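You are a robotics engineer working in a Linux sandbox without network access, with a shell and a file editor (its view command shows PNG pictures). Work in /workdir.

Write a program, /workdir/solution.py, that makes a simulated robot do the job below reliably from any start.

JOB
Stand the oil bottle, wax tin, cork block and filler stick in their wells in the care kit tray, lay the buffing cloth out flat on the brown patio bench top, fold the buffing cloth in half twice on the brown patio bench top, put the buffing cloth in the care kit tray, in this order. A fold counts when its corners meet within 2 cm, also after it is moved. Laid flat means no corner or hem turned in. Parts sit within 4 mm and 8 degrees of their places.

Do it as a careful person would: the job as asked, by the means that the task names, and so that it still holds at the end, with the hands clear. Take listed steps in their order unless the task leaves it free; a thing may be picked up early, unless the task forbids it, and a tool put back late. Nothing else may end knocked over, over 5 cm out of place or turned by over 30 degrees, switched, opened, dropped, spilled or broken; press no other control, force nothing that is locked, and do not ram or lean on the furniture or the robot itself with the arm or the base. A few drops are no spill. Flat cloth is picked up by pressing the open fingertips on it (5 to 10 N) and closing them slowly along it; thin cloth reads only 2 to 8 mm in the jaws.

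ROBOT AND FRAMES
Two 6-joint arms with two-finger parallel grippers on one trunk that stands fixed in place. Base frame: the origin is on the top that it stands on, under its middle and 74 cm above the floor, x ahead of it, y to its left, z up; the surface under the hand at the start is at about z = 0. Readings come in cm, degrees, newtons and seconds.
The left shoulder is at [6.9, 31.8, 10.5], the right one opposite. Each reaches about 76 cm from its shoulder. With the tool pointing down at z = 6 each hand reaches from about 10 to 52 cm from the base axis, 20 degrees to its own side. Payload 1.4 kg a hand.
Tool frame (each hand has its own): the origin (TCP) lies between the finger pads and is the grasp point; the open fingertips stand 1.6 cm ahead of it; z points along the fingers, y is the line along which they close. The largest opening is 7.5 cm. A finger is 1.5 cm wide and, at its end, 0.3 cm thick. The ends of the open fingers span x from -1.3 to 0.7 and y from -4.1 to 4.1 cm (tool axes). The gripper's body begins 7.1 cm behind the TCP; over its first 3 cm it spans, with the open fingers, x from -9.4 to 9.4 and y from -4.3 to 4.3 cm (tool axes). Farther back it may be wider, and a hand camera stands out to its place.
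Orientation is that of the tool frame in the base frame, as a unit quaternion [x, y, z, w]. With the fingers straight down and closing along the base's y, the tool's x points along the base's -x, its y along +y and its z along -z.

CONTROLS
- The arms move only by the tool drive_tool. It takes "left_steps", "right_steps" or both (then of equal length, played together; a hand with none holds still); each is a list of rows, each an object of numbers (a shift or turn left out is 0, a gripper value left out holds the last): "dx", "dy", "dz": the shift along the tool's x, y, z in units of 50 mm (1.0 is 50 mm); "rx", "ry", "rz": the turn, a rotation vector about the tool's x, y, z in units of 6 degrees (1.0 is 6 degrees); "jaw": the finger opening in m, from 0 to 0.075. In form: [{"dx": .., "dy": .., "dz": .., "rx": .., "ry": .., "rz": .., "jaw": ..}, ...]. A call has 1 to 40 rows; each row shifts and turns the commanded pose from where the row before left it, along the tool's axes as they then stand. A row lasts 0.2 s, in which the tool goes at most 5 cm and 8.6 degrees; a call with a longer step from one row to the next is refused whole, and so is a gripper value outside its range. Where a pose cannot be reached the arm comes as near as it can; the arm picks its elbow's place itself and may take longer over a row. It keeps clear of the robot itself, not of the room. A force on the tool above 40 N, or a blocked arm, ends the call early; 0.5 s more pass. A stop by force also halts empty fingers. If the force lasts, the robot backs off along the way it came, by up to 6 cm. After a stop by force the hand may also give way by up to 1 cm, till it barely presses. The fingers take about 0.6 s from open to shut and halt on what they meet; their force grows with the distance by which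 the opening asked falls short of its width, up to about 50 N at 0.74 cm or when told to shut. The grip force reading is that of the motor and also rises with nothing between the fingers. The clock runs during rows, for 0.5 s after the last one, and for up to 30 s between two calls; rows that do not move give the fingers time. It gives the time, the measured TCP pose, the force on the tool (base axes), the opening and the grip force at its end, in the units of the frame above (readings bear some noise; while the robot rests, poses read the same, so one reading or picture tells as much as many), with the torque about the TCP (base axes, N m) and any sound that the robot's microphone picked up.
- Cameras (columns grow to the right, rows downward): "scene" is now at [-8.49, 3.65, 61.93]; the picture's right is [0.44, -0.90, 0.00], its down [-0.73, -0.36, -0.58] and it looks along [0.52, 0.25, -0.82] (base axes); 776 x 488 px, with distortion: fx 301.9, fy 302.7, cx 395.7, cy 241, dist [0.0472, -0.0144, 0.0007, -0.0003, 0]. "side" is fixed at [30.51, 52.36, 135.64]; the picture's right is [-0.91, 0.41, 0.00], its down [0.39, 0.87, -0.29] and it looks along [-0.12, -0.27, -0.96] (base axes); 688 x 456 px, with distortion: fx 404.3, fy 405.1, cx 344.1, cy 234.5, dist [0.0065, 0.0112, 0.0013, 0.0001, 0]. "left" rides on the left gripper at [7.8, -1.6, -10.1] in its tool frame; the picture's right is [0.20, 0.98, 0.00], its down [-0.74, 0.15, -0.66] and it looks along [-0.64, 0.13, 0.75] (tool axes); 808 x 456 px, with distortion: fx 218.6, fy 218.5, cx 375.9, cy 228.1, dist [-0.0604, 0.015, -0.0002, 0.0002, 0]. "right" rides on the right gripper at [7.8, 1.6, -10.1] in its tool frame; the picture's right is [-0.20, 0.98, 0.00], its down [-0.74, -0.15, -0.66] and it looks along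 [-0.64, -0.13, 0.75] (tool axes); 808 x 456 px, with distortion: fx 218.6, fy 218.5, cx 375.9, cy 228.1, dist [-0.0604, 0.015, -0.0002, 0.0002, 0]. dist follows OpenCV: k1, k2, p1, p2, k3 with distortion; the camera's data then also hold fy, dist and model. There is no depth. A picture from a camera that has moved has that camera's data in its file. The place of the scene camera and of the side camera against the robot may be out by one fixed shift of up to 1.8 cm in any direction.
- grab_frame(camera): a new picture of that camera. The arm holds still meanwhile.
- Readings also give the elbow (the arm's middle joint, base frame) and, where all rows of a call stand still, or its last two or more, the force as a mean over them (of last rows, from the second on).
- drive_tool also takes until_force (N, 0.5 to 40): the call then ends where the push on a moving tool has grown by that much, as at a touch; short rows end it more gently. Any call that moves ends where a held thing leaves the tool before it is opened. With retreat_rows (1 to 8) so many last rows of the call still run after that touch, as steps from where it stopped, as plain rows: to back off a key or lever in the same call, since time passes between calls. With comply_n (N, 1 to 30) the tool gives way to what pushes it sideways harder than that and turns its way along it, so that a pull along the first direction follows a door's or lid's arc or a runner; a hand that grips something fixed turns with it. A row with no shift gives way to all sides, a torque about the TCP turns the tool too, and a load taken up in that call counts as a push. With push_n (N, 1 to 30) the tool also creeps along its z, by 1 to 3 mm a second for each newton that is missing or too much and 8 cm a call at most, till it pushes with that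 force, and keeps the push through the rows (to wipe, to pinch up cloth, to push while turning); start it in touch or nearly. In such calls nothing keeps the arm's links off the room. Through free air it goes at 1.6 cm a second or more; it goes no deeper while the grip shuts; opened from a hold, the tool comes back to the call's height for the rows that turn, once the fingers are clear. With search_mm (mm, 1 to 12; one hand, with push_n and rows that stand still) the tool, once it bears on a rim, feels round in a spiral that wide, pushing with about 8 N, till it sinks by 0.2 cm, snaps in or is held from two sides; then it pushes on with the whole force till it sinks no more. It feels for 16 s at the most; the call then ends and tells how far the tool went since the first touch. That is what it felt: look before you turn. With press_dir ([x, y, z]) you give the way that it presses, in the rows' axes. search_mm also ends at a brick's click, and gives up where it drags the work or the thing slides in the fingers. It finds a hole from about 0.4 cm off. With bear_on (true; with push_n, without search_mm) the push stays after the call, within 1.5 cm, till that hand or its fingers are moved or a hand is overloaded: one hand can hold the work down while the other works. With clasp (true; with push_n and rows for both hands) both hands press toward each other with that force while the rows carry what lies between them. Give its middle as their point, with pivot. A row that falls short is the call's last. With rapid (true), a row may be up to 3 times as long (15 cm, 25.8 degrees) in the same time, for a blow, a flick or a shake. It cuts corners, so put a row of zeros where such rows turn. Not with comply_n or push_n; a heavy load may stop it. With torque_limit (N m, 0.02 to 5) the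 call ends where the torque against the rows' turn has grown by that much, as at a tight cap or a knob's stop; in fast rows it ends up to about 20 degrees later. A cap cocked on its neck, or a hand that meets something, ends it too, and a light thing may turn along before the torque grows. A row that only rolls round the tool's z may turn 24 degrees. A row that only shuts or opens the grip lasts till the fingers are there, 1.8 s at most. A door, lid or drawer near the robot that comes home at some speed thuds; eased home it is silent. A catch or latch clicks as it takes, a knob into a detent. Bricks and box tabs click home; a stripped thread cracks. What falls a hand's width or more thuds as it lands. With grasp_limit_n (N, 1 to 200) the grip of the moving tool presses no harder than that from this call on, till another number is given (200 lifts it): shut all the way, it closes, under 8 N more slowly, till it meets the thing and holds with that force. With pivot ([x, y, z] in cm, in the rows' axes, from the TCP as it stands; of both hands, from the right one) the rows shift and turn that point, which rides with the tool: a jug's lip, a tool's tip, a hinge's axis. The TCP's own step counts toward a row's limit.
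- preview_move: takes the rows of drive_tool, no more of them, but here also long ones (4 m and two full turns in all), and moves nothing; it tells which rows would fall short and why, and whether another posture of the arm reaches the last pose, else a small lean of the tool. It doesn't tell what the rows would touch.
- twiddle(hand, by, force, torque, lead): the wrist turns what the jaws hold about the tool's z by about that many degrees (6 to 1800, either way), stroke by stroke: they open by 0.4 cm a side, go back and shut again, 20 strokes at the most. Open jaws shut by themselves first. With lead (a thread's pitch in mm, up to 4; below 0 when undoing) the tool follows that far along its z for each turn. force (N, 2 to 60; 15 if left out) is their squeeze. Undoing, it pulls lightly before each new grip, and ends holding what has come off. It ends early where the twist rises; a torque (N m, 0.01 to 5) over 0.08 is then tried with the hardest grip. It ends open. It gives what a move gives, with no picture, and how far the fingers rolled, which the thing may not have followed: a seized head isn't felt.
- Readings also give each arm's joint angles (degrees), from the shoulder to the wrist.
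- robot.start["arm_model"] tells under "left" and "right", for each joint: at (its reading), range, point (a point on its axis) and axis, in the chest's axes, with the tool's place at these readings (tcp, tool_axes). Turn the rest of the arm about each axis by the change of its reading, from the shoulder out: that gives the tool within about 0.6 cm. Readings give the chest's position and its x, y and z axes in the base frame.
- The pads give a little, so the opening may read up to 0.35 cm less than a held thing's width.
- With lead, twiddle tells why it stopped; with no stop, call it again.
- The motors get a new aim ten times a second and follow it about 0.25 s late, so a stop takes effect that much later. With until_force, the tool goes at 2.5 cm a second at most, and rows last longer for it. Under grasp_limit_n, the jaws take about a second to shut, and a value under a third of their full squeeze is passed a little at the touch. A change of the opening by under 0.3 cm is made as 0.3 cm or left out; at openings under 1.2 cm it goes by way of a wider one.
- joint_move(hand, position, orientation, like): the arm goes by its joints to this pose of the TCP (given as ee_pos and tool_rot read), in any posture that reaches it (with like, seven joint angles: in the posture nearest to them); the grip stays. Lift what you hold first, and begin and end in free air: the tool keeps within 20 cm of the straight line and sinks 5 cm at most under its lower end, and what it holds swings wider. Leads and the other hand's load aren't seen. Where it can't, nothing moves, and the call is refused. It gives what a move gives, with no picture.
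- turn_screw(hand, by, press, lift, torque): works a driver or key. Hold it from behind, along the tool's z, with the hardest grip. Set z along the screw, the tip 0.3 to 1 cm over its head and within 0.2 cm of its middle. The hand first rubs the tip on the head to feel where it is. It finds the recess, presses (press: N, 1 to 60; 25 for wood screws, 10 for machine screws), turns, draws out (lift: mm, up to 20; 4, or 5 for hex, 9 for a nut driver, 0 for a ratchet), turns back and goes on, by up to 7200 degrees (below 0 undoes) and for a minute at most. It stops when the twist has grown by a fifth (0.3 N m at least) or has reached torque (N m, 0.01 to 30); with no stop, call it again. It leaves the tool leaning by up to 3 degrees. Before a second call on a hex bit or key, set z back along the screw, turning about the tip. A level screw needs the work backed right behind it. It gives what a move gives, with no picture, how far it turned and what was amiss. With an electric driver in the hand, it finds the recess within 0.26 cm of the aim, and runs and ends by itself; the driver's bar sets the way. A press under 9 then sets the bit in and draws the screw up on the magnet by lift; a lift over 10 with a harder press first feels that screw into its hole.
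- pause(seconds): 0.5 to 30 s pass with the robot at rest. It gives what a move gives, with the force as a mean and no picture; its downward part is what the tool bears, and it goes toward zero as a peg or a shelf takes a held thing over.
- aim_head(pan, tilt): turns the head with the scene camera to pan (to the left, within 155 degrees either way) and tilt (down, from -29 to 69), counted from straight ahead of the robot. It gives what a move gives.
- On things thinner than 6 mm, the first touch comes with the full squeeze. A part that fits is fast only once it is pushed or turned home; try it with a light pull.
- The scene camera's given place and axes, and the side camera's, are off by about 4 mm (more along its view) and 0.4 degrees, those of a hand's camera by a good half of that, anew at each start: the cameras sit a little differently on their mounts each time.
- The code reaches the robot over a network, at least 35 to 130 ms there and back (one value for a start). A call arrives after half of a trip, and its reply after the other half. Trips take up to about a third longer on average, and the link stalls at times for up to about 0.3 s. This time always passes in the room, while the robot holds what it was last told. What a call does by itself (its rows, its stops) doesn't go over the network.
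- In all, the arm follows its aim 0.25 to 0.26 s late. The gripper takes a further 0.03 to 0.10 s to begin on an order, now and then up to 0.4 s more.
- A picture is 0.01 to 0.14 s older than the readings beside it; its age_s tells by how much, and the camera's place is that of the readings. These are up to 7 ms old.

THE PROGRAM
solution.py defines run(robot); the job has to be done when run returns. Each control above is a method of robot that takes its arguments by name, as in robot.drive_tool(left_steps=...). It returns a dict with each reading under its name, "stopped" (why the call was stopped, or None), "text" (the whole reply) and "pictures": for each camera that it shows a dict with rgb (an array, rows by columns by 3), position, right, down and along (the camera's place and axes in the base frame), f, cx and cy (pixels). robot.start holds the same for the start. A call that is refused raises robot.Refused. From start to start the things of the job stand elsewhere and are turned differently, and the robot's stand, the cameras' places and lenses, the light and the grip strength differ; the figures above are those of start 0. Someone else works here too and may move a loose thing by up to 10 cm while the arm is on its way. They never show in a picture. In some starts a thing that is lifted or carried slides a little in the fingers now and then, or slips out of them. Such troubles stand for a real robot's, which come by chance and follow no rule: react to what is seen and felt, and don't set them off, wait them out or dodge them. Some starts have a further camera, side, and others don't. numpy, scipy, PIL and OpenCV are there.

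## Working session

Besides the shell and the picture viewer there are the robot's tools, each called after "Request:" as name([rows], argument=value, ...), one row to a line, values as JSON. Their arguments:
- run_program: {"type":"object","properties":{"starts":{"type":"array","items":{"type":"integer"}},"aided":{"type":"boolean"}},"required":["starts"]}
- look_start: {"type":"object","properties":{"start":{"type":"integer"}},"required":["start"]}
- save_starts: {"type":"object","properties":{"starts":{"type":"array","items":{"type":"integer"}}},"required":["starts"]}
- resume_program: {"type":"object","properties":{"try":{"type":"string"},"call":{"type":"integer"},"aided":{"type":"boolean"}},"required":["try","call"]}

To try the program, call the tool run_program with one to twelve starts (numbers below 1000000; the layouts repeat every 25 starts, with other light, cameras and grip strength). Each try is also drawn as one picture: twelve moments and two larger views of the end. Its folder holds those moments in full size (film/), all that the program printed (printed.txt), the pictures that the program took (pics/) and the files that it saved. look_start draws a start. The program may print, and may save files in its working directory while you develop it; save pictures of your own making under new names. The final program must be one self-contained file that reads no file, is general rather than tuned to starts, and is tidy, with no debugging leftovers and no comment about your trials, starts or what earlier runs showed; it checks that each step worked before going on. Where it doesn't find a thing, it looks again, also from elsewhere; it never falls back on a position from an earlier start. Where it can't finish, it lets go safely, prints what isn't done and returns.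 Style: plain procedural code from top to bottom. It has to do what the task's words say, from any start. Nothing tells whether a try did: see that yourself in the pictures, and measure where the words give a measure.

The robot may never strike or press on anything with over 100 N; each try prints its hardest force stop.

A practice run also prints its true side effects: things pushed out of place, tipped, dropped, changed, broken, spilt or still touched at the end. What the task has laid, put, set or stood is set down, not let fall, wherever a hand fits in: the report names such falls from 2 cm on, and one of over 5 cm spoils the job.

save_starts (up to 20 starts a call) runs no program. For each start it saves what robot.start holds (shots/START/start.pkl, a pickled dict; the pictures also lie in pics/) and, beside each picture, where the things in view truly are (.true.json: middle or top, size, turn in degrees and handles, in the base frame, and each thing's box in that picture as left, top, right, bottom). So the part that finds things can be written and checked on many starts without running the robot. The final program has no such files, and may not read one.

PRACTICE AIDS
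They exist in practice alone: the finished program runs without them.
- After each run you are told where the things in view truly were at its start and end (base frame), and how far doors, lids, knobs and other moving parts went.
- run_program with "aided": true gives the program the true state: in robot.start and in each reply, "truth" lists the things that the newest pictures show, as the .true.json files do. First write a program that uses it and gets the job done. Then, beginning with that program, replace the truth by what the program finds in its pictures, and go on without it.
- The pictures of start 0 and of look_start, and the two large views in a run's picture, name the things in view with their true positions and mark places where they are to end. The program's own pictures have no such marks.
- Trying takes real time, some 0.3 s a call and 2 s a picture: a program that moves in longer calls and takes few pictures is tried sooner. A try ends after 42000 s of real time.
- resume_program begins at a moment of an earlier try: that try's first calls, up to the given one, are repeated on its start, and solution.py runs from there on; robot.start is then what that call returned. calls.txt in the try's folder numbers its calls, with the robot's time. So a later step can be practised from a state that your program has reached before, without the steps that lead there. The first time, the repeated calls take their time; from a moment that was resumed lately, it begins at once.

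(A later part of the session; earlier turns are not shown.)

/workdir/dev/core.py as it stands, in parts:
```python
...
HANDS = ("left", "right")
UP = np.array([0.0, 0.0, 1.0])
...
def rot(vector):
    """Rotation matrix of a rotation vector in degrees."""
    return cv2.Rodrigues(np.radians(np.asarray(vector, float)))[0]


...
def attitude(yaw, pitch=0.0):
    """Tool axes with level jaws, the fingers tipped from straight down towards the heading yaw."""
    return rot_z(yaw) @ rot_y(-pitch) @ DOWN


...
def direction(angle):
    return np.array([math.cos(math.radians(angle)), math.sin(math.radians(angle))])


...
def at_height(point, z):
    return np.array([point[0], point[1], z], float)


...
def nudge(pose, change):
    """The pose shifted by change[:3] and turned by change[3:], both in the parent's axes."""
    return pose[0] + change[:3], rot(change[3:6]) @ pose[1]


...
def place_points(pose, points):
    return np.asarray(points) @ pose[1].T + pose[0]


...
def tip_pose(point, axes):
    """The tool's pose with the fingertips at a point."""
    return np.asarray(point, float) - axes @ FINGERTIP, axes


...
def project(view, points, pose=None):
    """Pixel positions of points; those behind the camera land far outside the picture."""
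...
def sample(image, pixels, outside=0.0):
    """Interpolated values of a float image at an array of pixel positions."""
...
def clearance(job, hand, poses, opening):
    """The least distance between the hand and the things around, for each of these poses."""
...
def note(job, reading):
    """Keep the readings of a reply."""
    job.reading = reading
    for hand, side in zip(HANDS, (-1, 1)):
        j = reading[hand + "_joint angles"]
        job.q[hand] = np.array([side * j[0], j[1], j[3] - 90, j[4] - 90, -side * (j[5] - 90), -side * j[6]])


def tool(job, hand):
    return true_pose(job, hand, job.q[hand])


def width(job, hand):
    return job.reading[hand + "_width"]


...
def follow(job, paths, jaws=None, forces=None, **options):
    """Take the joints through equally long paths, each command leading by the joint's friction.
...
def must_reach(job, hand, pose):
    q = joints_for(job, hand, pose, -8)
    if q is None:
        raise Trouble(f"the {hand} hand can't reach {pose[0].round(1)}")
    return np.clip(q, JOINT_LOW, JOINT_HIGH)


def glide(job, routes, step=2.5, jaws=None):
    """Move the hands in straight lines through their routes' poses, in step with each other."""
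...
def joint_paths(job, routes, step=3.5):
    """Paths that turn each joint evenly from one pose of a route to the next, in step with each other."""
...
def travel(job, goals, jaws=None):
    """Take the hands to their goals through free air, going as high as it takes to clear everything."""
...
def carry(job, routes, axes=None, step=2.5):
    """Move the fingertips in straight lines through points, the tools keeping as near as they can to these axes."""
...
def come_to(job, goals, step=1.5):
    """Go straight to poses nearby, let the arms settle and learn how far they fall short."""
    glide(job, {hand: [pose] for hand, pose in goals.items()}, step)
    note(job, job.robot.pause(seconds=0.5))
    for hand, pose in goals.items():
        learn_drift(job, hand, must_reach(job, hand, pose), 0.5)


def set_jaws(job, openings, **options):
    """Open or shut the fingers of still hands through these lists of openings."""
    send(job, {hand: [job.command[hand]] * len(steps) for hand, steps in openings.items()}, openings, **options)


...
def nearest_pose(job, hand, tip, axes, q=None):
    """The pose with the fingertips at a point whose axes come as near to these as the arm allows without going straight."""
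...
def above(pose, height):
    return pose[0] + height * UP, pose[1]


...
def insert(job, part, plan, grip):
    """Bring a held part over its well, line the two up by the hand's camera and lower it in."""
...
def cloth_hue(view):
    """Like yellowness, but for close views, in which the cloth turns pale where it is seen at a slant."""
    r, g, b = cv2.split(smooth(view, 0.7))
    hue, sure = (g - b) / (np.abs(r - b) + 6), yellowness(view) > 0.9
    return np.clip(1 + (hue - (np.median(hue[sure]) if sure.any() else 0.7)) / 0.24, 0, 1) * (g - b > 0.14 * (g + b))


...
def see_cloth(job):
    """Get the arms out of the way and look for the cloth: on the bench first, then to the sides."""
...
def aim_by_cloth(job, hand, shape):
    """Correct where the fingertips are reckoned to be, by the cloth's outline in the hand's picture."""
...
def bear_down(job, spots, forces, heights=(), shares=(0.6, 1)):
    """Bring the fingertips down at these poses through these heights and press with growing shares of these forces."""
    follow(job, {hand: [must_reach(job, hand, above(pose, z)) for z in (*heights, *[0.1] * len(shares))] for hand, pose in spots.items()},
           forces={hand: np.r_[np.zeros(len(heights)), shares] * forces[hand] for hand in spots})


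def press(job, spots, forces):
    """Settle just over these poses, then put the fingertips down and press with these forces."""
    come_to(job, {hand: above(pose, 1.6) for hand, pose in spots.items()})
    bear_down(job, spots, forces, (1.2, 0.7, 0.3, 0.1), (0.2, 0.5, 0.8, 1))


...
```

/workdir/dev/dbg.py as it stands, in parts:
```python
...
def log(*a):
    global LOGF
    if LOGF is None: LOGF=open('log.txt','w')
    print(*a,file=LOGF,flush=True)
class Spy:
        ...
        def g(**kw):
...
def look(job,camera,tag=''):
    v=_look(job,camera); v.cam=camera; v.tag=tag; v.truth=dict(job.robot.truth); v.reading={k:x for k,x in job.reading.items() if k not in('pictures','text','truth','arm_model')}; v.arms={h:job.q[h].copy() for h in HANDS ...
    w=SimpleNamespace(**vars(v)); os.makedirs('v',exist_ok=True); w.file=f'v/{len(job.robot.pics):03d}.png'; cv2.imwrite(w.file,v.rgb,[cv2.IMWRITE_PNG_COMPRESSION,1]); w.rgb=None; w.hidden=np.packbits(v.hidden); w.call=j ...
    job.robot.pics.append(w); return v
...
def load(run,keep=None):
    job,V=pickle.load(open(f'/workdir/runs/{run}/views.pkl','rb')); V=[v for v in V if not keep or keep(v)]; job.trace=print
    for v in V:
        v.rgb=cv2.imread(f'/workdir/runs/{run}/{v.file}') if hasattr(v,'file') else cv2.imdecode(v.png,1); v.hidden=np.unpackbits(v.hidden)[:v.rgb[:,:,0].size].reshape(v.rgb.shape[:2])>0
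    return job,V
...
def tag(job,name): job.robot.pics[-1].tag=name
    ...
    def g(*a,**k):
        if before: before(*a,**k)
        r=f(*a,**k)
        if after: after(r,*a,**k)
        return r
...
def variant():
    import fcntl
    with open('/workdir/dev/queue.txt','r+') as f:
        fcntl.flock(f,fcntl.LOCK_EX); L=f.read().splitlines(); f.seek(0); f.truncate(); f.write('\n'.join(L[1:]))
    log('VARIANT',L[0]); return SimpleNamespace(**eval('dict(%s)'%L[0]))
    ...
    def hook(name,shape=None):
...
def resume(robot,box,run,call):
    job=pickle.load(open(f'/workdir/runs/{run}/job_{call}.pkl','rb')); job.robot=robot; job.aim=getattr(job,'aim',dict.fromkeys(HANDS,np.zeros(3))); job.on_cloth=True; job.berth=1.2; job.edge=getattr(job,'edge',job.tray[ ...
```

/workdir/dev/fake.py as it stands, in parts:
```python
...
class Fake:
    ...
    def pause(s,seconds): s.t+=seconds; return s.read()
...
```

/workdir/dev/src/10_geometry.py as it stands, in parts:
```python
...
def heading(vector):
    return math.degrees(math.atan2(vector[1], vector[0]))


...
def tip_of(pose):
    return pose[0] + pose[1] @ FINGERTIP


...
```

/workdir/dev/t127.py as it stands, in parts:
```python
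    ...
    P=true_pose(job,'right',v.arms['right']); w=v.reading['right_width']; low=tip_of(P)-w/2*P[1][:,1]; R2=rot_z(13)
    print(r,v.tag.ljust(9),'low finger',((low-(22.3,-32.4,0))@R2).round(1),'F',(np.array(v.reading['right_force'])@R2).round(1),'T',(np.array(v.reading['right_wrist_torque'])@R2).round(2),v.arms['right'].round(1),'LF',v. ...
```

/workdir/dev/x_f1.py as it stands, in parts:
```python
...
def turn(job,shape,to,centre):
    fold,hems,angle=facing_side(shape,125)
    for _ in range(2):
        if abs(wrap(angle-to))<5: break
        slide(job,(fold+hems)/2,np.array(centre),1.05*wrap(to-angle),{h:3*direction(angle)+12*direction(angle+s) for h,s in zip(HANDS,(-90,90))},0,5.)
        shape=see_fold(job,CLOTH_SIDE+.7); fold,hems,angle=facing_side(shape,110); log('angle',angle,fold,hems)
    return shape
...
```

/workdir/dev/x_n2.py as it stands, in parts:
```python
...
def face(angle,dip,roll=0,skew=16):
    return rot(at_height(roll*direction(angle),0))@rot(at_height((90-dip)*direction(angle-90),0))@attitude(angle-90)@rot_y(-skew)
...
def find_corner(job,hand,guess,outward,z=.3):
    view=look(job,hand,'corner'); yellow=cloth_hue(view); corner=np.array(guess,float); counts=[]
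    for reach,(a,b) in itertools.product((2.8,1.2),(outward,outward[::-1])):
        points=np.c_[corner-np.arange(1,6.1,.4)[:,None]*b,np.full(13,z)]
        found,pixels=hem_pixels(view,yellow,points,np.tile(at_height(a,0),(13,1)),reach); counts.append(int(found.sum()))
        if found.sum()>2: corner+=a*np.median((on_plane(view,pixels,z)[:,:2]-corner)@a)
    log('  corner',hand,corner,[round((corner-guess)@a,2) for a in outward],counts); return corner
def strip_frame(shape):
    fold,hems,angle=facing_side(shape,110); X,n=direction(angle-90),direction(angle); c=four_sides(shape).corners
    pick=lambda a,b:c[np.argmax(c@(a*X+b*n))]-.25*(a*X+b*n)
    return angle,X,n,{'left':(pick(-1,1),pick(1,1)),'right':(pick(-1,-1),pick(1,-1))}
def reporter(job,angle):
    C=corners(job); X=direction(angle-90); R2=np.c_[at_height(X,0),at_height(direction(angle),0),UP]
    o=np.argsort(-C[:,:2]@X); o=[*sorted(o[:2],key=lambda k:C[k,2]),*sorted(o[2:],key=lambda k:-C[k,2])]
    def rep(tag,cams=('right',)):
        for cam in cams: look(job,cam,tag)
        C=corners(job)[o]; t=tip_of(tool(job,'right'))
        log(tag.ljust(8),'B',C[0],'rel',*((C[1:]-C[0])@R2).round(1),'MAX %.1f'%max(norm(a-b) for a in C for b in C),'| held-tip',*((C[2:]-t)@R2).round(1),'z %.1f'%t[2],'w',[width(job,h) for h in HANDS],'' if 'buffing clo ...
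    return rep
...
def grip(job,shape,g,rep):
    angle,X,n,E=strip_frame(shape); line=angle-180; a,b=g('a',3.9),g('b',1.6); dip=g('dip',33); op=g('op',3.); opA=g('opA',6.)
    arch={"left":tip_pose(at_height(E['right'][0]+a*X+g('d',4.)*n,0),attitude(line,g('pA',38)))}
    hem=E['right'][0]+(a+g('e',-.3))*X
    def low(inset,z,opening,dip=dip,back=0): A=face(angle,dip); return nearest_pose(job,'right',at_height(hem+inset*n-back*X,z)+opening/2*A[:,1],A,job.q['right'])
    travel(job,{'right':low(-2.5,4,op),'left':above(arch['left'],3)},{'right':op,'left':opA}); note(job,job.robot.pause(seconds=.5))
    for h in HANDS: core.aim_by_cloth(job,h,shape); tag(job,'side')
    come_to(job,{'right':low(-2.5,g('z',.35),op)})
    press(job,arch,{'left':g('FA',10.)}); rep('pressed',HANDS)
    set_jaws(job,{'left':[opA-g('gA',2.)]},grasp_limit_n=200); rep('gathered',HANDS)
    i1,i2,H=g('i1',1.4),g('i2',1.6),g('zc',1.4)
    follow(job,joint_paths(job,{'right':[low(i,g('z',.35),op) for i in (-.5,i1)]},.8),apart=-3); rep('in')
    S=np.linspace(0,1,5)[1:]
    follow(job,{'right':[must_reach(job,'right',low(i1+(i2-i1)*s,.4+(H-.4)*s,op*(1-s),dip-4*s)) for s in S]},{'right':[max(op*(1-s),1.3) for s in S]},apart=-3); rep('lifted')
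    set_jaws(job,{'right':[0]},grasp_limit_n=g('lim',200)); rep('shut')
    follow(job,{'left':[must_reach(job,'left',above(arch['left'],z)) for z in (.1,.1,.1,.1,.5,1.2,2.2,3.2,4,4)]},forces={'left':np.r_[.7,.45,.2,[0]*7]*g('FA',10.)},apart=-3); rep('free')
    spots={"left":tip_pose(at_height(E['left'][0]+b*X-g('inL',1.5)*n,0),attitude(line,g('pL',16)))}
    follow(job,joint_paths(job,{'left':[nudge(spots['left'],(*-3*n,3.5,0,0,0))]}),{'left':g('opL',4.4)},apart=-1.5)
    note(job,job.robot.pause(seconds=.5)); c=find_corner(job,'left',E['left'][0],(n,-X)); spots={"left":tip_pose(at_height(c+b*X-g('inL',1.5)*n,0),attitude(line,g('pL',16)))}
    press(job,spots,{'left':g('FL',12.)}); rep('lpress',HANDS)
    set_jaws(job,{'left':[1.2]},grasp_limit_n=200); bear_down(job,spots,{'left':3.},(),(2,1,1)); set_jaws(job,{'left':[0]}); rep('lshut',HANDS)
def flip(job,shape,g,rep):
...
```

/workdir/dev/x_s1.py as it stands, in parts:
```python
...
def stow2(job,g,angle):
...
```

View /workdir/dev/m1.png

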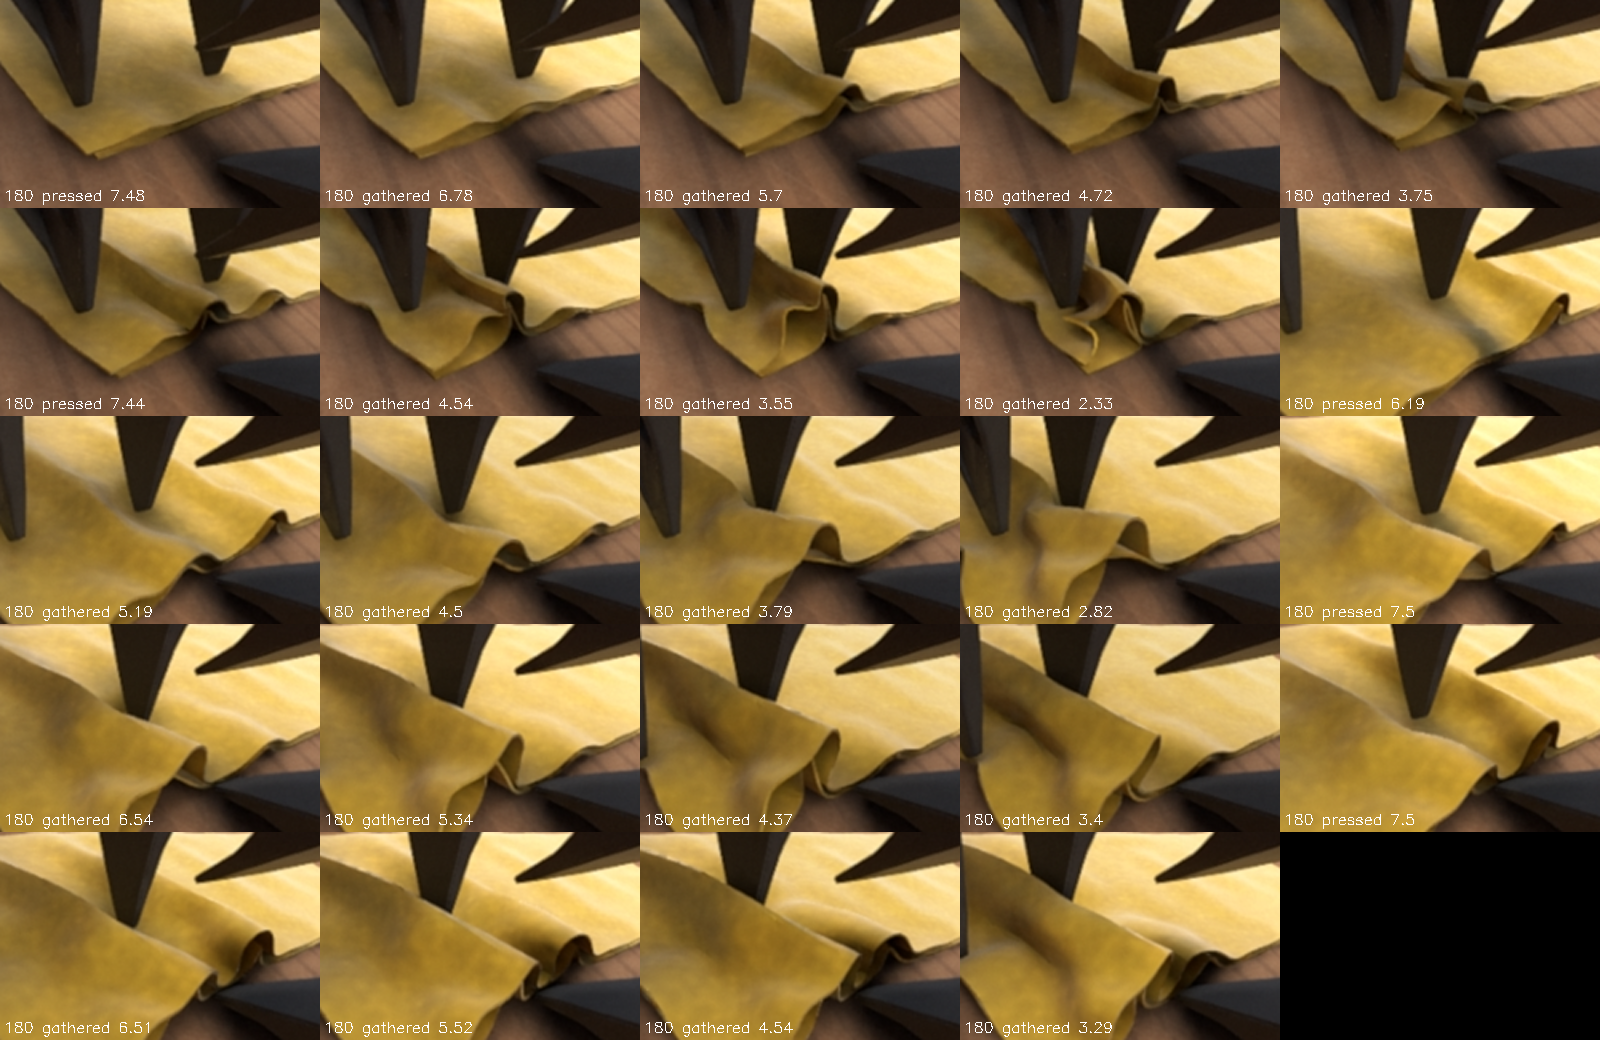

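```bash
cd /workdir/dev; cat src/20_hand.py src/50_looking.py | head -210; grep -n "^def " src/10_geometry.py src/30_tray.py
```

```text
# --------------------------------------------------------------------------- the hand's shape


def box_corners(xs, ys, zs):
    return np.array([(x, y, z) for x in xs for y in ys for z in zs], float)


def finger_corners(side, opening):
    """The corners of a finger in the tool's frame: four at its tip, then four at its root."""
    inner = side * opening / 2
    return np.r_[box_corners((-1.2, 0.6), (inner, inner + side * 0.35), (1.6,)),
                 box_corners((-6.2, 1.8), (inner, inner + side * 2.1), (-6.6,))]


def hide_hand(view, mount, opening):
    """Mark the pixels that show the camera's own gripper."""
    body = box_corners((-9.4, 1.2), (-6.0, 6.0), (-7.1, -9.0))
    mask = np.zeros(view.hidden.shape, np.uint8)
    for corners in (finger_corners(1, opening), finger_corners(-1, opening), body):
        cv2.fillConvexPoly(mask, cv2.convexHull(project(view, corners, mount).astype(np.int32)), 1)
    view.hidden = cv2.dilate(mask, np.ones((17, 17))) > 0
    view.hidden[int(project(view, body, mount)[:, 1].min()) + 40:] = True


def hand_points(job, hand, opening):
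    """Points all over the fingers, what they hold, the gripper's body and its camera, in the tool's frame."""
    points = [job.load[hand], box_corners(np.linspace(-9.4, 1.2, 7), np.linspace(-4.8, 4.8, 7), (-7.1, -10.0, -13.0)),
              box_corners((-8.0, -4.4, -0.8), (-3.5, 0.0, 3.5), (-16.0, -19.0)),
              job.mount[hand][0] + box_corners(*[(-1.7, 0.0, 1.7)] * 3)]
    for side in (-1, 1):
        tip, root = finger_corners(side, opening).reshape(2, 4, 3)
        for share in np.linspace(0, 1, 8):
            level = tip + (root - tip) * share
            points += [level, (level[:2] + level[2:]) / 2]
    return np.concatenate(points)


def distance_to(thing, points):
    """How far points are from a thing: a cylinder or a box, with its pose at the middle of its foot."""
    local = (points - thing.pose[0]) @ thing.pose[1]
    if len(thing.size) == 1:
        beyond = np.stack([np.linalg.norm(local[..., :2], axis=-1) - thing.size[0],
                           np.abs(local[..., 2] - thing.height / 2) - thing.height / 2], -1)
    else:
        beyond = np.abs(local) - (*thing.size, thing.height)
    return np.linalg.norm(np.maximum(beyond, 0), axis=-1) + np.minimum(beyond.max(-1), 0)


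def obstacles(job):
    """The camera's pole, the arms' feet, the tray's walls and the parts as far as they are known, these with a berth."""
    things = [SimpleNamespace(pose=(at_height(centre, 0), np.eye(3)), size=(radius,), height=height) for centre, radius, height in (
        ((0, 0), 2.5, 70.0), ((0, 0), 5.0, 14.0), (ARM_BASE["left"], 7.4, 17.0), (ARM_BASE["right"], 7.4, 17.0))]
    things += [SimpleNamespace(pose=compose(job.tray, (at_height(centre, 0), np.eye(3))), size=half, height=TRAY_HEIGHT)
               for centre, half in TRAY_WALLS if job.tray]
    return things + [SimpleNamespace(pose=job.places[part.name], size=np.add(part.size, 0.4), height=part.height + 0.5)
                     for part in PARTS if part.name in job.places]


def wrist_motor(q, pose):
    """The middle of the motor that stands out from the wrist."""
    return place_points(pose, -TOOL_OFFSET) + rot_z(q[0]) @ rot_y(sum(q[1:4])) @ (5.6, 0, -0.9)


def clearance(job, hand, poses, opening):
    """The least distance between the hand and the things around, for each of these poses."""
    points = hand_points(job, hand, opening)
    may_touch = (points[:, 2] > -3) & (np.arange(len(points)) >= len(job.load[hand]))
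    points = np.array([place_points(pose, points) for pose in poses])
    joints = [inverse(hand, pose) for pose in poses]
    motors = np.array([pose[0] + 30 * UP if q is None else wrist_motor(q, pose) for q, pose in zip(joints, poses)])
    return np.min([points[:, ~may_touch, 2].min(1)] + [np.minimum(distance_to(thing, points).min(1), distance_to(thing, motors) - 3.4)
                                                       for thing in obstacles(job)], axis=0)


def arm_gap(job, q):
    """The room between the two arms at these joint angles, each taken as a string of balls."""
    radii, clouds = np.r_[[5.0] * 7, 7.0, 6.5, 5.5, [4.5] * 3, 3.7, 4.2, 4.2, 4.0, 3.7, 2.6, 2.2], []
    for hand in HANDS:
        elbow, wrist, pose = chain(hand, q[hand])
        gripper = [(-4.4, 0, -16.6), (-4.4, 0, -12.1), (-4.4, 0, -8.1), (-2, 0, -4.1), (0, 0, 0), job.mount[hand][0]]
        clouds.append(np.r_[np.linspace(ARM_BASE[hand] + SHOULDER_OUT * rot_z(q[hand][0])[:, 0], elbow, 7),
                            np.linspace(elbow, wrist, 7)[1:], [wrist_motor(q[hand], pose)], place_points(pose, gripper)])
    return (np.linalg.norm(clouds[0][:, None] - clouds[1], axis=-1) - radii[:, None] - radii).min()
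# --------------------------------------------------------------------------- looking and calibrating


def look(job, camera):
    """A new picture, with its camera's pose corrected by the calibration."""
    view = make_view(job.robot.grab_frame(camera=camera)["pictures"][camera])
    if camera in HANDS:
        q = inverse(camera, compose(view.given, invert(job.mount[camera])))
        view.q = job.q[camera] = job.q[camera] if q is None else q
        view.pose = camera_pose(job, camera, view.q)
        hide_hand(view, job.mount[camera], width(job, camera))
    else:
        view.pose = view.given[0] + job.scene_error[:3], view.given[1] @ rot(job.scene_error[3:])
    return view


def look_towards(job, point):
    """A picture of the scene camera with the head turned to a point."""
    offset = at_height(point, 0) - job.head
    aim = np.array([heading(offset), min(65.0, math.degrees(math.atan2(-offset[2], norm(offset[:2]))))])
    if norm(aim - job.reading["head pan, tilt"]) > 4:
        note(job, job.robot.aim_head(pan=float(aim[0]), tilt=float(aim[1])))
    return look(job, "scene")


def calibrate_scene(job, view):
    """Correct the scene camera's pose by a view of it that has been fitted to the tray."""
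    job.scene_error = np.r_[view.pose[0] - view.given[0], rotvec(view.given[1].T @ view.pose[1])]


def calibrate_arm(job, hand, match=None):
    """Fit the arm's errors to all its camera's sightings of the tray, this match being the newest."""
    if match:
        keep = slice(None, None, 1 + len(match.points) // 70)
        lens = SimpleNamespace(focal=match.view.focal, centre=match.view.centre, dist=match.view.dist)
        job.sightings[hand].append((lens, match.view.q, place_points(job.tray, match.points[keep]),
                                    match.pixels[keep], match.across[keep]))
    home = np.array([0.0, 26.0, -16.0, -10.0, 0.0, 0.0])

    def misfit(errors):
        drift = true_pose(job, hand, home, errors)[0] - forward(hand, home)[0]
        return np.concatenate([errors / ERROR_SPREAD, drift / job.drift_spread] + [
            ((project(lens, points, camera_pose(job, hand, q, errors)) - pixels) * across).sum(1) / 1.2
            for lens, q, points, pixels, across in job.sightings[hand]])

    job.errors[hand] = least_squares(misfit, job.errors[hand], loss="soft_l1", f_scale=2, max_nfev=12).x
    return true_pose(job, hand, home)[0] - forward(hand, home)[0]


def sight_tray(job, hand):
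    """Take a picture with a hand's camera and, if it shows the tray well, learn from it."""
    view = look(job, hand)
    expected = view.pose
    if not job.sightings[hand]:
        aim_at_rack(view, job.tray, 45, range(-9, 10, 3))
    match = fit_to_tray(view, job.tray)
    if match and len(match.points) > 150:
        calibrate_arm(job, hand, match)
    else:
        view.pose, match = expected, None
    return view, match


def calibrate(job):
    """Find the tray, and learn from views of it how far the arms' and cameras' readings are out."""
    for point in ((38, 8), (35, -25), (30, 40), (38, 8)):
        view = look_towards(job, point)
        job.tray = spot_tray(view)
        if job.tray:
            break
    else:
        raise Trouble("the tray isn't in sight")
    for hand in HANDS:
        for offset, pitch, side, roll in CALIBRATION_VIEWS[hand]:
            point = job.tray[0] + offset
            pose = point, rot_z(bearing(hand, point)) @ rot_y(-pitch) @ rot_x(side) @ rot_z(roll) @ DOWN
            if reachable(job, hand, pose):
                travel(job, {hand: pose})
                note(job, job.robot.pause(seconds=0.5))
                sight_tray(job, hand)
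        park(job, [hand])
        if len(job.sightings[hand]) < 3:
            raise Trouble(f"the {hand} hand's camera doesn't find the tray")
        if hand == "left":
            shift = at_height(calibrate_arm(job, hand), 0)
            job.tray, job.drift_spread = (job.tray[0] - shift, job.tray[1]), 0.25
            job.sightings[hand] = [(lens, q, points - shift, *rest) for lens, q, points, *rest in job.sightings[hand]]
            job.errors[hand][6:9] -= shift
            view.pose = view.pose[0] - shift, view.pose[1]
            fit_to_tray(view, job.tray, (0.4, 0.5), (4, 3, 2))
            calibrate_scene(job, view)


def begin(robot):
    """The job's state, as the start gives it."""
    start = robot.start
    job = SimpleNamespace(
        robot=robot, q={}, command={hand: read_pose(start, hand) for hand in HANDS}, tray=None, places={}, failed_spots=[],
        head=np.array(start["pictures"]["scene"]["position"], float), scene_error=np.zeros(6), drift_spread=3.0,
        errors={hand: np.zeros(15) for hand in HANDS}, sightings={hand: [] for hand in HANDS},
        aim=dict.fromkeys(HANDS, np.zeros(3)), on_cloth=False, berth=1.2,
        load=dict.fromkeys(HANDS, np.zeros((0, 3))),
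        mount={hand: compose(invert(read_pose(start, hand)), given_pose(start["pictures"][hand])) for hand in HANDS})
    note(job, start)
    return job


def rise_clear(job):
    """Take both hands straight up, then to their rests."""
    routes = {}
    for hand in HANDS:
        position, axes = tool(job, hand)
        routes[hand] = [within_reach(job, hand, (position + rise * UP, axes)) for rise in (2, 5, 8, 12)]
    glide(job, routes)
    follow(job, joint_paths(job, {hand: [rest_pose(job, hand)] for hand in HANDS}))
src/10_geometry.py:4:def rot(vector):
src/10_geometry.py:9:def rotvec(matrix):
src/10_geometry.py:14:def rot_x(angle):
src/10_geometry.py:19:def rot_y(angle):
src/10_geometry.py:24:def rot_z(angle):
src/10_geometry.py:29:def attitude(yaw, pitch=0.0):
src/10_geometry.py:34:def norm(vector):
src/10_geometry.py:38:def unit(vector):
src/10_geometry.py:42:def heading(vector):
src/10_geometry.py:46:def direction(angle):
src/10_geometry.py:50:def wrap(angle, period=360.0):
src/10_geometry.py:54:def at_height(point, z):
src/10_geometry.py:58:def compose(a, b):
src/10_geometry.py:63:def invert(pose):
src/10_geometry.py:67:def nudge(pose, change):
src/10_geometry.py:72:def blend(a, b, share):
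src/10_geometry.py:76:def place_points(pose, points):
src/10_geometry.py:80:def grid_points(xs, ys, cell, z=0.0):
src/10_geometry.py:89:def tip_pose(point, axes):
src/10_geometry.py:94:def tip_of(pose):
src/10_geometry.py:98:def chain(hand, q):
src/10_geometry.py:112:def forward(hand, q):
src/10_geometry.py:116:def inverse(hand, pose):
src/10_geometry.py:135:def true_pose(job, hand, q, errors=None):
src/10_geometry.py:142:def camera_pose(job, hand, q, errors=None):
src/10_geometry.py:147:def joint_low(height):
src/10_geometry.py:152:def joints_for(job, hand, pose, margin=2.5):
src/10_geometry.py:164:def given_pose(picture):
src/10_geometry.py:169:def make_view(picture):
src/10_geometry.py:178:def project(view, points, pose=None):
src/10_geometry.py:192:def rays(view, pixels):
src/10_geometry.py:199:def on_plane(view, pixels, z):
src/10_geometry.py:205:def sample(image, pixels, outside=0.0):
src/10_geometry.py:215:def visible(view, pixels):
src/10_geometry.py:220:def smooth(view, sigma):
src/10_geometry.py:224:def find_edges(view, image, points, tangents, normals, signs, reach):
src/30_tray.py:4:def outline(size, centre=(0.0, 0.0), spacing=0.45):
src/30_tray.py:19:def inside(size, centre, points, margin=0.0):
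src/30_tray.py:26:def in_wells(points, margin):
src/30_tray.py:30:def tray_edges(eye):
src/30_tray.py:57:def greenness(view):
src/30_tray.py:63:def looks_green(points, eye):
src/30_tray.py:69:def aim_at_rack(view, tray, reach, twists=(0,)):
src/30_tray.py:91:def fit_view(view, image, edges, spread, reaches):
src/30_tray.py:113:def fit_to_tray(view, tray, spread=(1.0, 2.0), reaches=(10, 7, 5, 3, 2)):
src/30_tray.py:126:def spot_tray(view):
src/30_tray.py:149:def tray_in_view(match, tray):
```

```bash
cd /workdir/dev; cat > t132.py <<'EOF'
from dbg import *
out=[]
for run,tg in (('180_start130','pressed'),('179_start130','apress'),('179_start130','end')):
    job,V=load(run,lambda v:v.cam=='right' and v.tag==tg); v=V[0]; job.q=v.arms; p=tool(job,'right'); w=v.reading['right_width']
    a=cv2.resize(v.rgb[170:260,310:440,::-1],None,fx=4,fy=4,interpolation=cv2.INTER_CUBIC)
    for s in (-1,1):
        for x,c in ((-.3,(255,0,0)),(.1,(0,0,255)),(.5,(0,255,0))):
            u=project(v,place_points(p,(x,s*w/2,1.6))); cv2.circle(a,tuple(((u-(310,170)+.5)*4).astype(int).tolist()),2,c,-1)
    out.append(a); print(p[1].round(2))
cv2.imwrite('m1.png',np.hstack(out))
EOF
python3 t132.py
```

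```text
[[-0.99 -0.1  -0.03]
 [-0.08  0.56  0.83]
 [-0.07  0.82 -0.56]]
[[-1.   -0.07 -0.03]
 [-0.07  0.54  0.84]
 [-0.04  0.84 -0.55]]
[[ 0.8   0.59  0.04]
 [ 0.37 -0.56  0.74]
 [ 0.46 -0.58 -0.67]]
```

View /workdir/dev/m1.png

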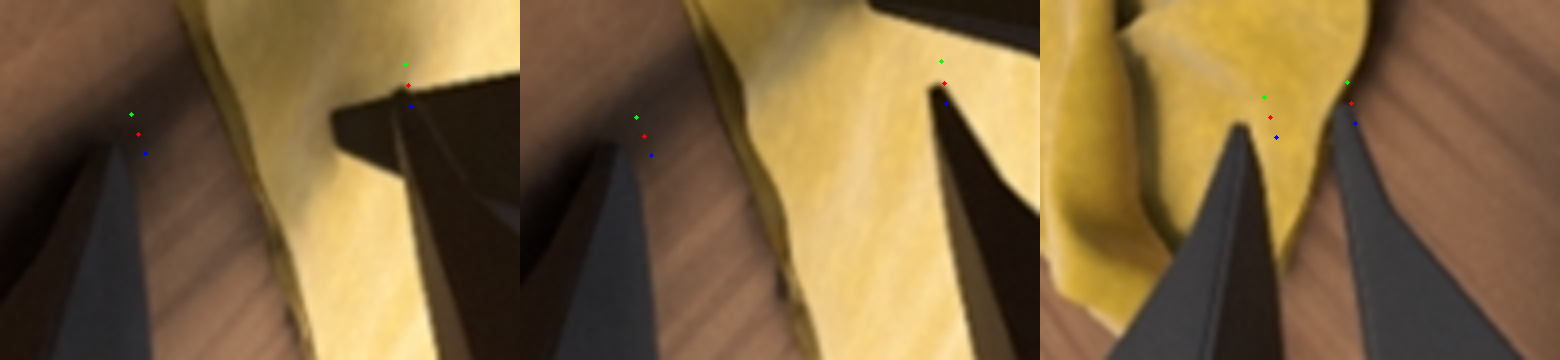

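```bash
cd /workdir/dev; sed -n 85,162p src/10_geometry.py; cat > t133.py <<'EOF'
from dbg import *
from x_n2 import face
job,V=load('180_start130',lambda v:v.cam=='right' and v.tag=='pressed'); v=V[0]; job.q=v.arms; print(job.q['right'],tip_of(tool(job,'right')),job.errors['right'])
for angle,x,y in ((105,26,-34),(100,26,-34),(95,26,-32),(90,25,-31),(100,30,-34),(100,34,-34)):
  for dip in (24,15):
    for skew in (2,16):
        A=face(angle,dip,skew=skew); p=nearest_pose(job,'right',np.array([x,y,.4])+2.25*A[:,1],A,job.q['right']); q=must_reach(job,'right',p)
        print(angle,x,dip,skew,'dip',round(math.degrees(math.asin(-p[1][2,2]))),'skew',round(angle-heading(p[1][:,2])),'xz',p[1][2,0].round(2),q.round(),clearance(job,'right',[p],4.5).round(1))
EOF
python3 t133.py
```

```text
# --------------------------------------------------------------------------- arm model


def tip_pose(point, axes):
    """The tool's pose with the fingertips at a point."""
    return np.asarray(point, float) - axes @ FINGERTIP, axes


def tip_of(pose):
    return pose[0] + pose[1] @ FINGERTIP


def chain(hand, q):
    """Elbow, wrist and tool pose for the joint angles (all zero: upper arm upright, tool down)."""
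    axes = rot_z(q[0])
    point = ARM_BASE[hand] + axes[:, 0] * SHOULDER_OUT
    axes = axes @ rot_y(q[1])
    elbow = point + axes[:, 2] * UPPER_ARM
    axes = axes @ rot_y(q[2])
    wrist = elbow + axes @ FOREARM
    axes = axes @ rot_y(q[3])
    point = wrist - axes[:, 2] * WRIST_LINK
    axes = axes @ rot_x(q[4]) @ rot_z(q[5]) @ DOWN
    return elbow, wrist, (point + axes @ TOOL_OFFSET, axes)


def forward(hand, q):
    return chain(hand, q)[2]


def inverse(hand, pose):
    """Joint angles for a tool pose, or None beyond the arm's length."""
    point = pose[0] - pose[1] @ TOOL_OFFSET - ARM_BASE[hand]
    pan = heading(point)
    m = rot_z(-pan) @ pose[1] @ DOWN
    pitch = math.atan2(m[0, 2], m[2, 2])
    out = math.hypot(point[0], point[1]) - SHOULDER_OUT + WRIST_LINK * math.sin(pitch)
    up = point[2] + WRIST_LINK * math.cos(pitch)
    fore = math.hypot(FOREARM[0], FOREARM[2])
    cosine = (out ** 2 + up ** 2 - UPPER_ARM ** 2 - fore ** 2) / (2 * UPPER_ARM * fore)
    if abs(cosine) > 1:
        return None
    bend = math.acos(cosine)
    shoulder = math.atan2(out, up) - math.atan2(fore * math.sin(bend), UPPER_ARM + fore * cosine)
    elbow = bend - math.atan2(FOREARM[0], FOREARM[2])
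    side, roll = -math.asin(max(-1.0, min(1.0, m[1, 2]))), math.atan2(m[1, 0], m[1, 1])
    return np.r_[pan, np.degrees([shoulder, elbow, pitch - shoulder - elbow, side, roll])]


def true_pose(job, hand, q, errors=None):
    """Where the tool really is at these joint readings, by the calibration."""
    errors = job.errors[hand] if errors is None else errors
    position, axes = forward(hand, q + errors[:6])
    return position + errors[6:9], axes


def camera_pose(job, hand, q, errors=None):
    errors = job.errors[hand] if errors is None else errors
    return compose(true_pose(job, hand, q, errors), nudge(job.mount[hand], errors[9:15]))


def joint_low(height):
    """The joints' lower limits for a tool at this height; high up, the arm mustn't be quite stretched."""
    return JOINT_LOW + (0, 0, np.clip((height - 14) / 2.5, 0, 12), 0, 0, 0)


def joints_for(job, hand, pose, margin=2.5):
    """The joint readings at which the tool really has this pose, or None if it can't get there."""
    q = inverse(hand, (pose[0] - job.errors[hand][6:9], pose[1]))
    if q is None:
        return None
    q = q - job.errors[hand][:6]
    return q if np.all(q > joint_low(pose[0][2]) + margin) and np.all(q < JOINT_HIGH - margin) else None


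# --------------------------------------------------------------------------- cameras

[-35.21  29.83  19.21  -9.32  42.04  54.68] [ 26.81 -33.35   2.53] [ 0.14 -0.64  3.56 -1.26 -0.77  3.21  1.4  -0.92  0.72  0.05 -0.14 -0.38 -0.19 -0.27  0.08]
105 26 24 2 dip 35 skew 10 xz -0.06 [-35.  29.  21.  -9.  40.  56.] [2.1]
105 26 24 16 dip 28 skew 21 xz -0.13 [-41.  31.  24.  -9.  47.  61.] [1.3]
105 26 15 2 dip 32 skew 15 xz -0.07 [-38.  30.  21.  -9.  43.  56.] [2.]
105 26 15 16 dip 26 skew 25 xz -0.1 [-44.  32.  24.  -9.  49.  60.] [1.3]
100 26 24 2 dip 32 skew 9 xz -0.05 [-37.  30.  21.  -9.  43.  56.] [1.9]
100 26 24 16 dip 25 skew 19 xz -0.12 [-43.  32.  25.  -9.  49.  62.] [1.1]
100 26 15 2 dip 30 skew 14 xz -0.06 [-40.  31.  22.  -9.  45.  56.] [1.7]
100 26 15 16 dip 23 skew 23 xz -0.09 [-46.  33.  25.  -9.  51.  61.] [1.]
95 26 24 2 dip 27 skew 5 xz -0.03 [-35.  33.  23.  -9.  47.  56.] [1.4]
95 26 24 16 dip 23 skew 17 xz -0.11 [-42.  31.  30. -13.  54.  59.] [0.9]
95 26 15 2 dip 25 skew 10 xz -0.03 [-39.  33.  25.  -9.  50.  57.] [1.2]
95 26 15 16 dip 18 skew 19 xz -0.08 [-45.  35.  28.  -9.  56.  63.] [0.6]
90 25 24 2 dip 24 skew 2 xz -0.01 [-37.  33.  27. -10.  50.  57.] [1.1]
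90 25 24 16 dip 23 skew 17 xz -0.11 [-44.  26.  37. -18.  56.  56.] [0.9]
90 25 15 2 dip 21 skew 6 xz -0.02 [-40.  34.  28.  -9.  52.  59.] [0.9]
90 25 15 16 dip 15 skew 17 xz -0.07 [-46.  37.  32.  -9.  58.  67.] [0.1]
100 30 24 2 dip 32 skew 10 xz -0.06 [-33.  34.  14.  -9.  46.  51.] [1.9]
100 30 24 16 dip 25 skew 20 xz -0.12 [-38.  36.  17.  -9.  53.  56.] [1.1]
100 30 15 2 dip 29 skew 15 xz -0.07 [-36.  35.  15.  -9.  49.  52.] [1.7]
100 30 15 16 dip 23 skew 24 xz -0.1 [-41.  37.  18.  -9.  56.  56.] [0.9]
100 34 24 2 dip 33 skew 12 xz -0.08 [-30.  38.   5.  -9.  49.  46.] [1.9]
100 34 24 16 dip 25 skew 20 xz -0.12 [-34.  40.   9.  -9.  56.  51.] [1.1]
100 34 15 2 dip 29 skew 17 xz -0.09 [-33.  39.   7.  -9.  53.  47.] [1.6]
100 34 15 16 dip 22 skew 24 xz -0.1 [-37.  41.  10.  -9.  60.  51.] [0.9]
```

```bash
cd /workdir/dev; cat > x_n5.py <<'EOF'
import sys; sys.path.insert(0,'/workdir/dev')
from dbg import *
from scipy import ndimage
from x_f1 import turn
from x_n2 import face,wrist_pose,find_corner,strip_frame,reporter,save
import x_s1,x_n3
def lower_tip(job): p=tool(job,'right'); return tip_of(p)-(width(job,'right')/2+.3)*p[1][:,1]
def opening_in(view,tip,X,n):
    yellow=cloth_hue(view); X,n=at_height(X,0),at_height(n,0); xs=np.arange(-4,4.5,.1); steps=np.arange(0,4,.04)
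    first=lambda start,way:steps[np.argmax(np.c_[sample(yellow,project(view,start+xs[:,None,None]*X+steps[:-1,None]*way))>.5,np.ones(len(xs))],1)]
    hem=tip+(.6+np.percentile(first(tip+.6*n,n)[15:-15],30))*n
    lift=ndimage.white_tophat(first(hem-.6*UP,UP),35,mode='nearest'); wide=ndimage.uniform_filter1d(np.minimum(lift,.7),17); k=wide.argmax()
    return hem+xs[k]*X,wide[k]
def grip(job,shape,g,rep):
    job.berth=-5
    angle,X,n,E=strip_frame(shape); line=angle-180; a=g('a',4.8); dip=g('dip',24); op=g('op',4.5); opA=g('opA',6.6); F=g('FA',12.); R2=np.c_[at_height(X,0),at_height(n,0),UP]
    def arch_at(c): return {"left":tip_pose(at_height(c+a*X+g('d',2.8)*n,0),attitude(line,g('pA',38)))}
    hem=at_height(E['right'][0]+(a-.4)*X,0)
    def low(inset,z,opening=op,dip=dip): A=face(angle,dip,skew=g('skew',2)); return nearest_pose(job,'right',hem+at_height(inset*n,z)+(opening/2+.3)*A[:,1],A,job.q['right'])
    def low(inset,z,opening=op,dip=dip):
        want=hem+at_height(inset*n,z); A=B=face(angle,dip,skew=g('skew',2))
        for _ in range(2): p=nearest_pose(job,'right',want+(opening/2+.3)*B[:,1],A,job.q['right']); B=p[1]
        return p
    def at(tag): log('   ',tag,((lower_tip(job)-hem)@R2).round(2),job.reading['right_force'])
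    travel(job,{'right':low(-4.,4),'left':above(arch_at(E['right'][0])['left'],3)},{'right':op,'left':opA}); note(job,job.robot.pause(seconds=.5))
    core.aim_by_cloth(job,'right',shape); tag(job,'side'); arch=arch_at(find_corner(job,'left',E['right'][0],(-n,-X)))
    come_to(job,{'right':low(-3,1.)}); at('staged'); log('dip',math.degrees(math.asin(-tool(job,'right')[1][2,2])),job.q['right'])
    glide(job,{'right':[low(-2.4,-.8)]},.6)
    press(job,arch,{'left':F}); rep('pressed',HANDS); at('touch')
    set_jaws(job,{'left':opA-np.array(g('gA',(.7,1.2,1.7)))},grasp_limit_n=200); rep('gathered',HANDS)
    view=look(job,'right','open'); new,size=opening_in(view,lower_tip(job),X,n); log('opening',((new-hem)@R2).round(2),round(size,2)); hem=new+g('e',-.1)*R2[:,0]
    for inset in (-1.6,-1.1,-.7,-.3): come_to(job,{'right':low(inset,g('z',.15))}); at(inset)
    rep('mouth',HANDS); glide(job,{'right':[low(1.,g('z',.15))]},.5); at('in'); rep('in',HANDS)
    i1,H=g('i1',2.2),g('zc',1.5)
    glide(job,{'right':[low(i1,.3)]},.5); at('deep'); rep('deep')
    def free(): follow(job,{'left':[must_reach(job,'left',above(arch['left'],z)) for z in (.1,.1,.1,.1,.5,1.2,2.2,3.2,4,4)]},forces={'left':np.r_[.7,.45,.2,[0]*7]*F}); rep('free')
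    S=np.linspace(0,1,9)[1:]
    follow(job,{'right':[must_reach(job,'right',low(i1,.3+(H-.3)*s,op*(1-s))) for s in S]},{'right':[max(op*(1.125-s),1.3) for s in S]})
    set_jaws(job,{'right':[0]},grasp_limit_n=g('lim',200)); rep('shut'); at('shut'); free()
    c=E['left'][0]; lean=g('lean',6.)
    for opL in g('opL',3.7)+np.array([0,.5,1.]):
        def spot(c): return tip_pose(at_height(c+(opL/2-g('off',.7))*X-g('inL',1.)*n,0),rot(at_height(-lean*n,0))@attitude(line,g('pL',16)))
        follow(job,joint_paths(job,{'left':[nudge(spot(c),(*-3*n,3.5,0,0,0))]}),{'left':opL})
        note(job,job.robot.pause(seconds=.5)); c=find_corner(job,'left',c,(n,-X)); spots={'left':spot(c)}
        press(job,spots,{'left':g('FL',12.)}); rep('lpress',HANDS)
        set_jaws(job,{'left':[1.2]},grasp_limit_n=200); bear_down(job,spots,{'left':3.},(),(2,1,1)); set_jaws(job,{'left':[0]}); rep('lshut',HANDS)
        if width(job,'left')>.15: break
        bear_down(job,spots,{'left':0.},(.1,.1),(0,)); carry(job,{'left':[tip_of(spots['left'])+3*UP]})
@guarded
def run(robot,box):
    v=variant(); g=lambda k,d:getattr(v,k,d); job=resume(robot,box,v.run,v.call)
    shape=see_cloth(job); job.hook('fold',shape); shape=turn(job,shape,g('to',90),(g('cx',37.),g('cy',-19.))); rep=reporter(job,strip_frame(shape)[0])
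    grip(job,shape,g,rep)
    if width(job,'right')<.1: return
    x_n3.flip(job,shape,g,rep)
    shape=see_cloth(job); job.hook('fold',shape)
    if g('stow',0): x_s1.stow2(job,g,180.)
EOF
cat > t134.py <<'EOF'
from dbg import *
import glob,x_n5
for r in (170,171,172,173,175,176,177,178,180):
    run=os.path.basename(glob.glob(f'../runs/{r}_*')[0]); job,V=load(run,lambda v:v.cam=='right' and v.tag in('pressed','gathered'))
    for v in V[:5]:
        job.q=v.arms; job.reading=v.reading; t=x_n5.lower_tip(job); t[2]=0; X,n=direction(15),direction(105)
        p,s=x_n5.opening_in(v,t,X,n); print(r,v.tag,round((p-t)[:2]@X,2),round((p-t)[:2]@n,2),round(s,2))
EOF
python3 t134.py; cp x_n5.py ../solution.py; echo "run='125_start130',call=7,over=4.6,inL=1." > queue.txt
```

```text
170 pressed -4.0 1.88 0.61
170 gathered -0.5 2.01 0.56
171 pressed -4.0 2.32 0.53
171 gathered -4.0 2.37 0.61
172 pressed -4.0 1.8 0.68
172 gathered -4.0 1.96 0.66
173 pressed -4.0 1.89 0.6
173 gathered -4.0 2.28 0.28
175 pressed -4.0 2.24 0.32
175 gathered -4.0 2.24 0.6
176 pressed -4.0 1.88 0.36
176 gathered -4.0 1.88 0.68
177 pressed -4.0 1.84 0.42
177 gathered -4.0 1.85 0.69
178 pressed 4.4 1.84 0.1
178 gathered -1.4 2.16 0.38
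180 pressed -4.0 2.64 0.19
180 gathered 2.3 2.6 0.33
180 gathered 2.0 2.6 0.52
180 gathered -4.0 2.56 0.58
180 gathered -4.0 2.52 0.69
```

Request:
resume_program(try="163_start130", call=357, aided=true)

```text
start 130: the program ran to its end; ended at 739 s after 40 calls; force stops 0; side effects: ck cloth is still touched; picture: runs/181_start130/film.png
truly, at the start (base frame, cm): worktop oil bottle middle [50.2, 34.7, 5.2], turned 119.0 degrees; wax tin middle [39.8, -10.5, 1.9], turned -20.0 degrees; cork block middle [54.2, 0.0, 1.9], turned 137.0 degrees; filler stick middle [59.3, 22.9, 3.4], turned 0.0 degrees; buffing cloth middle [9.4, 66.1, 2.1], its own corners [[22.5, 68.5, 0.4], [10.2, 70.7, 0.1], [-3.1, 69.0, 0.1], [5.3, 56.1, 0.1]], 20% lying open; brown patio bench top top [27.0, -15.0, 0.0], turned -90.0 degrees; care kit tray top [28.6, 17.0, 0.6], turned -90.0 degrees; care kit tray middle [32.5, 17.0, 1.8], turned 90.0 degrees
truly, at the end (base frame, cm): worktop oil bottle middle [44.7, 8.1, 5.8], turned 55.0 degrees; wax tin middle [44.5, 14.8, 2.5], turned -19.0 degrees; cork block middle [44.6, 21.9, 2.5], turned -90.0 degrees; filler stick middle [44.7, 26.8, 4.0], turned -13.0 degrees; buffing cloth middle [35.5, -19.2, 0.2], its own corners [[18.8, -27.4, 0.6], [52.6, -27.6, 0.4], [53.3, -28.0, 0.2], [19.1, -27.4, 0.5]], 50% lying open; brown patio bench top top [27.0, -15.0, 0.0], turned -90.0 degrees; care kit tray top [28.6, 17.0, 0.6], turned -90.0 degrees; care kit carton middle [4.5, -61.0, 5.5], turned 96.0 degrees; care kit tray middle [32.5, 17.0, 1.8], turned 90.0 degrees
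```

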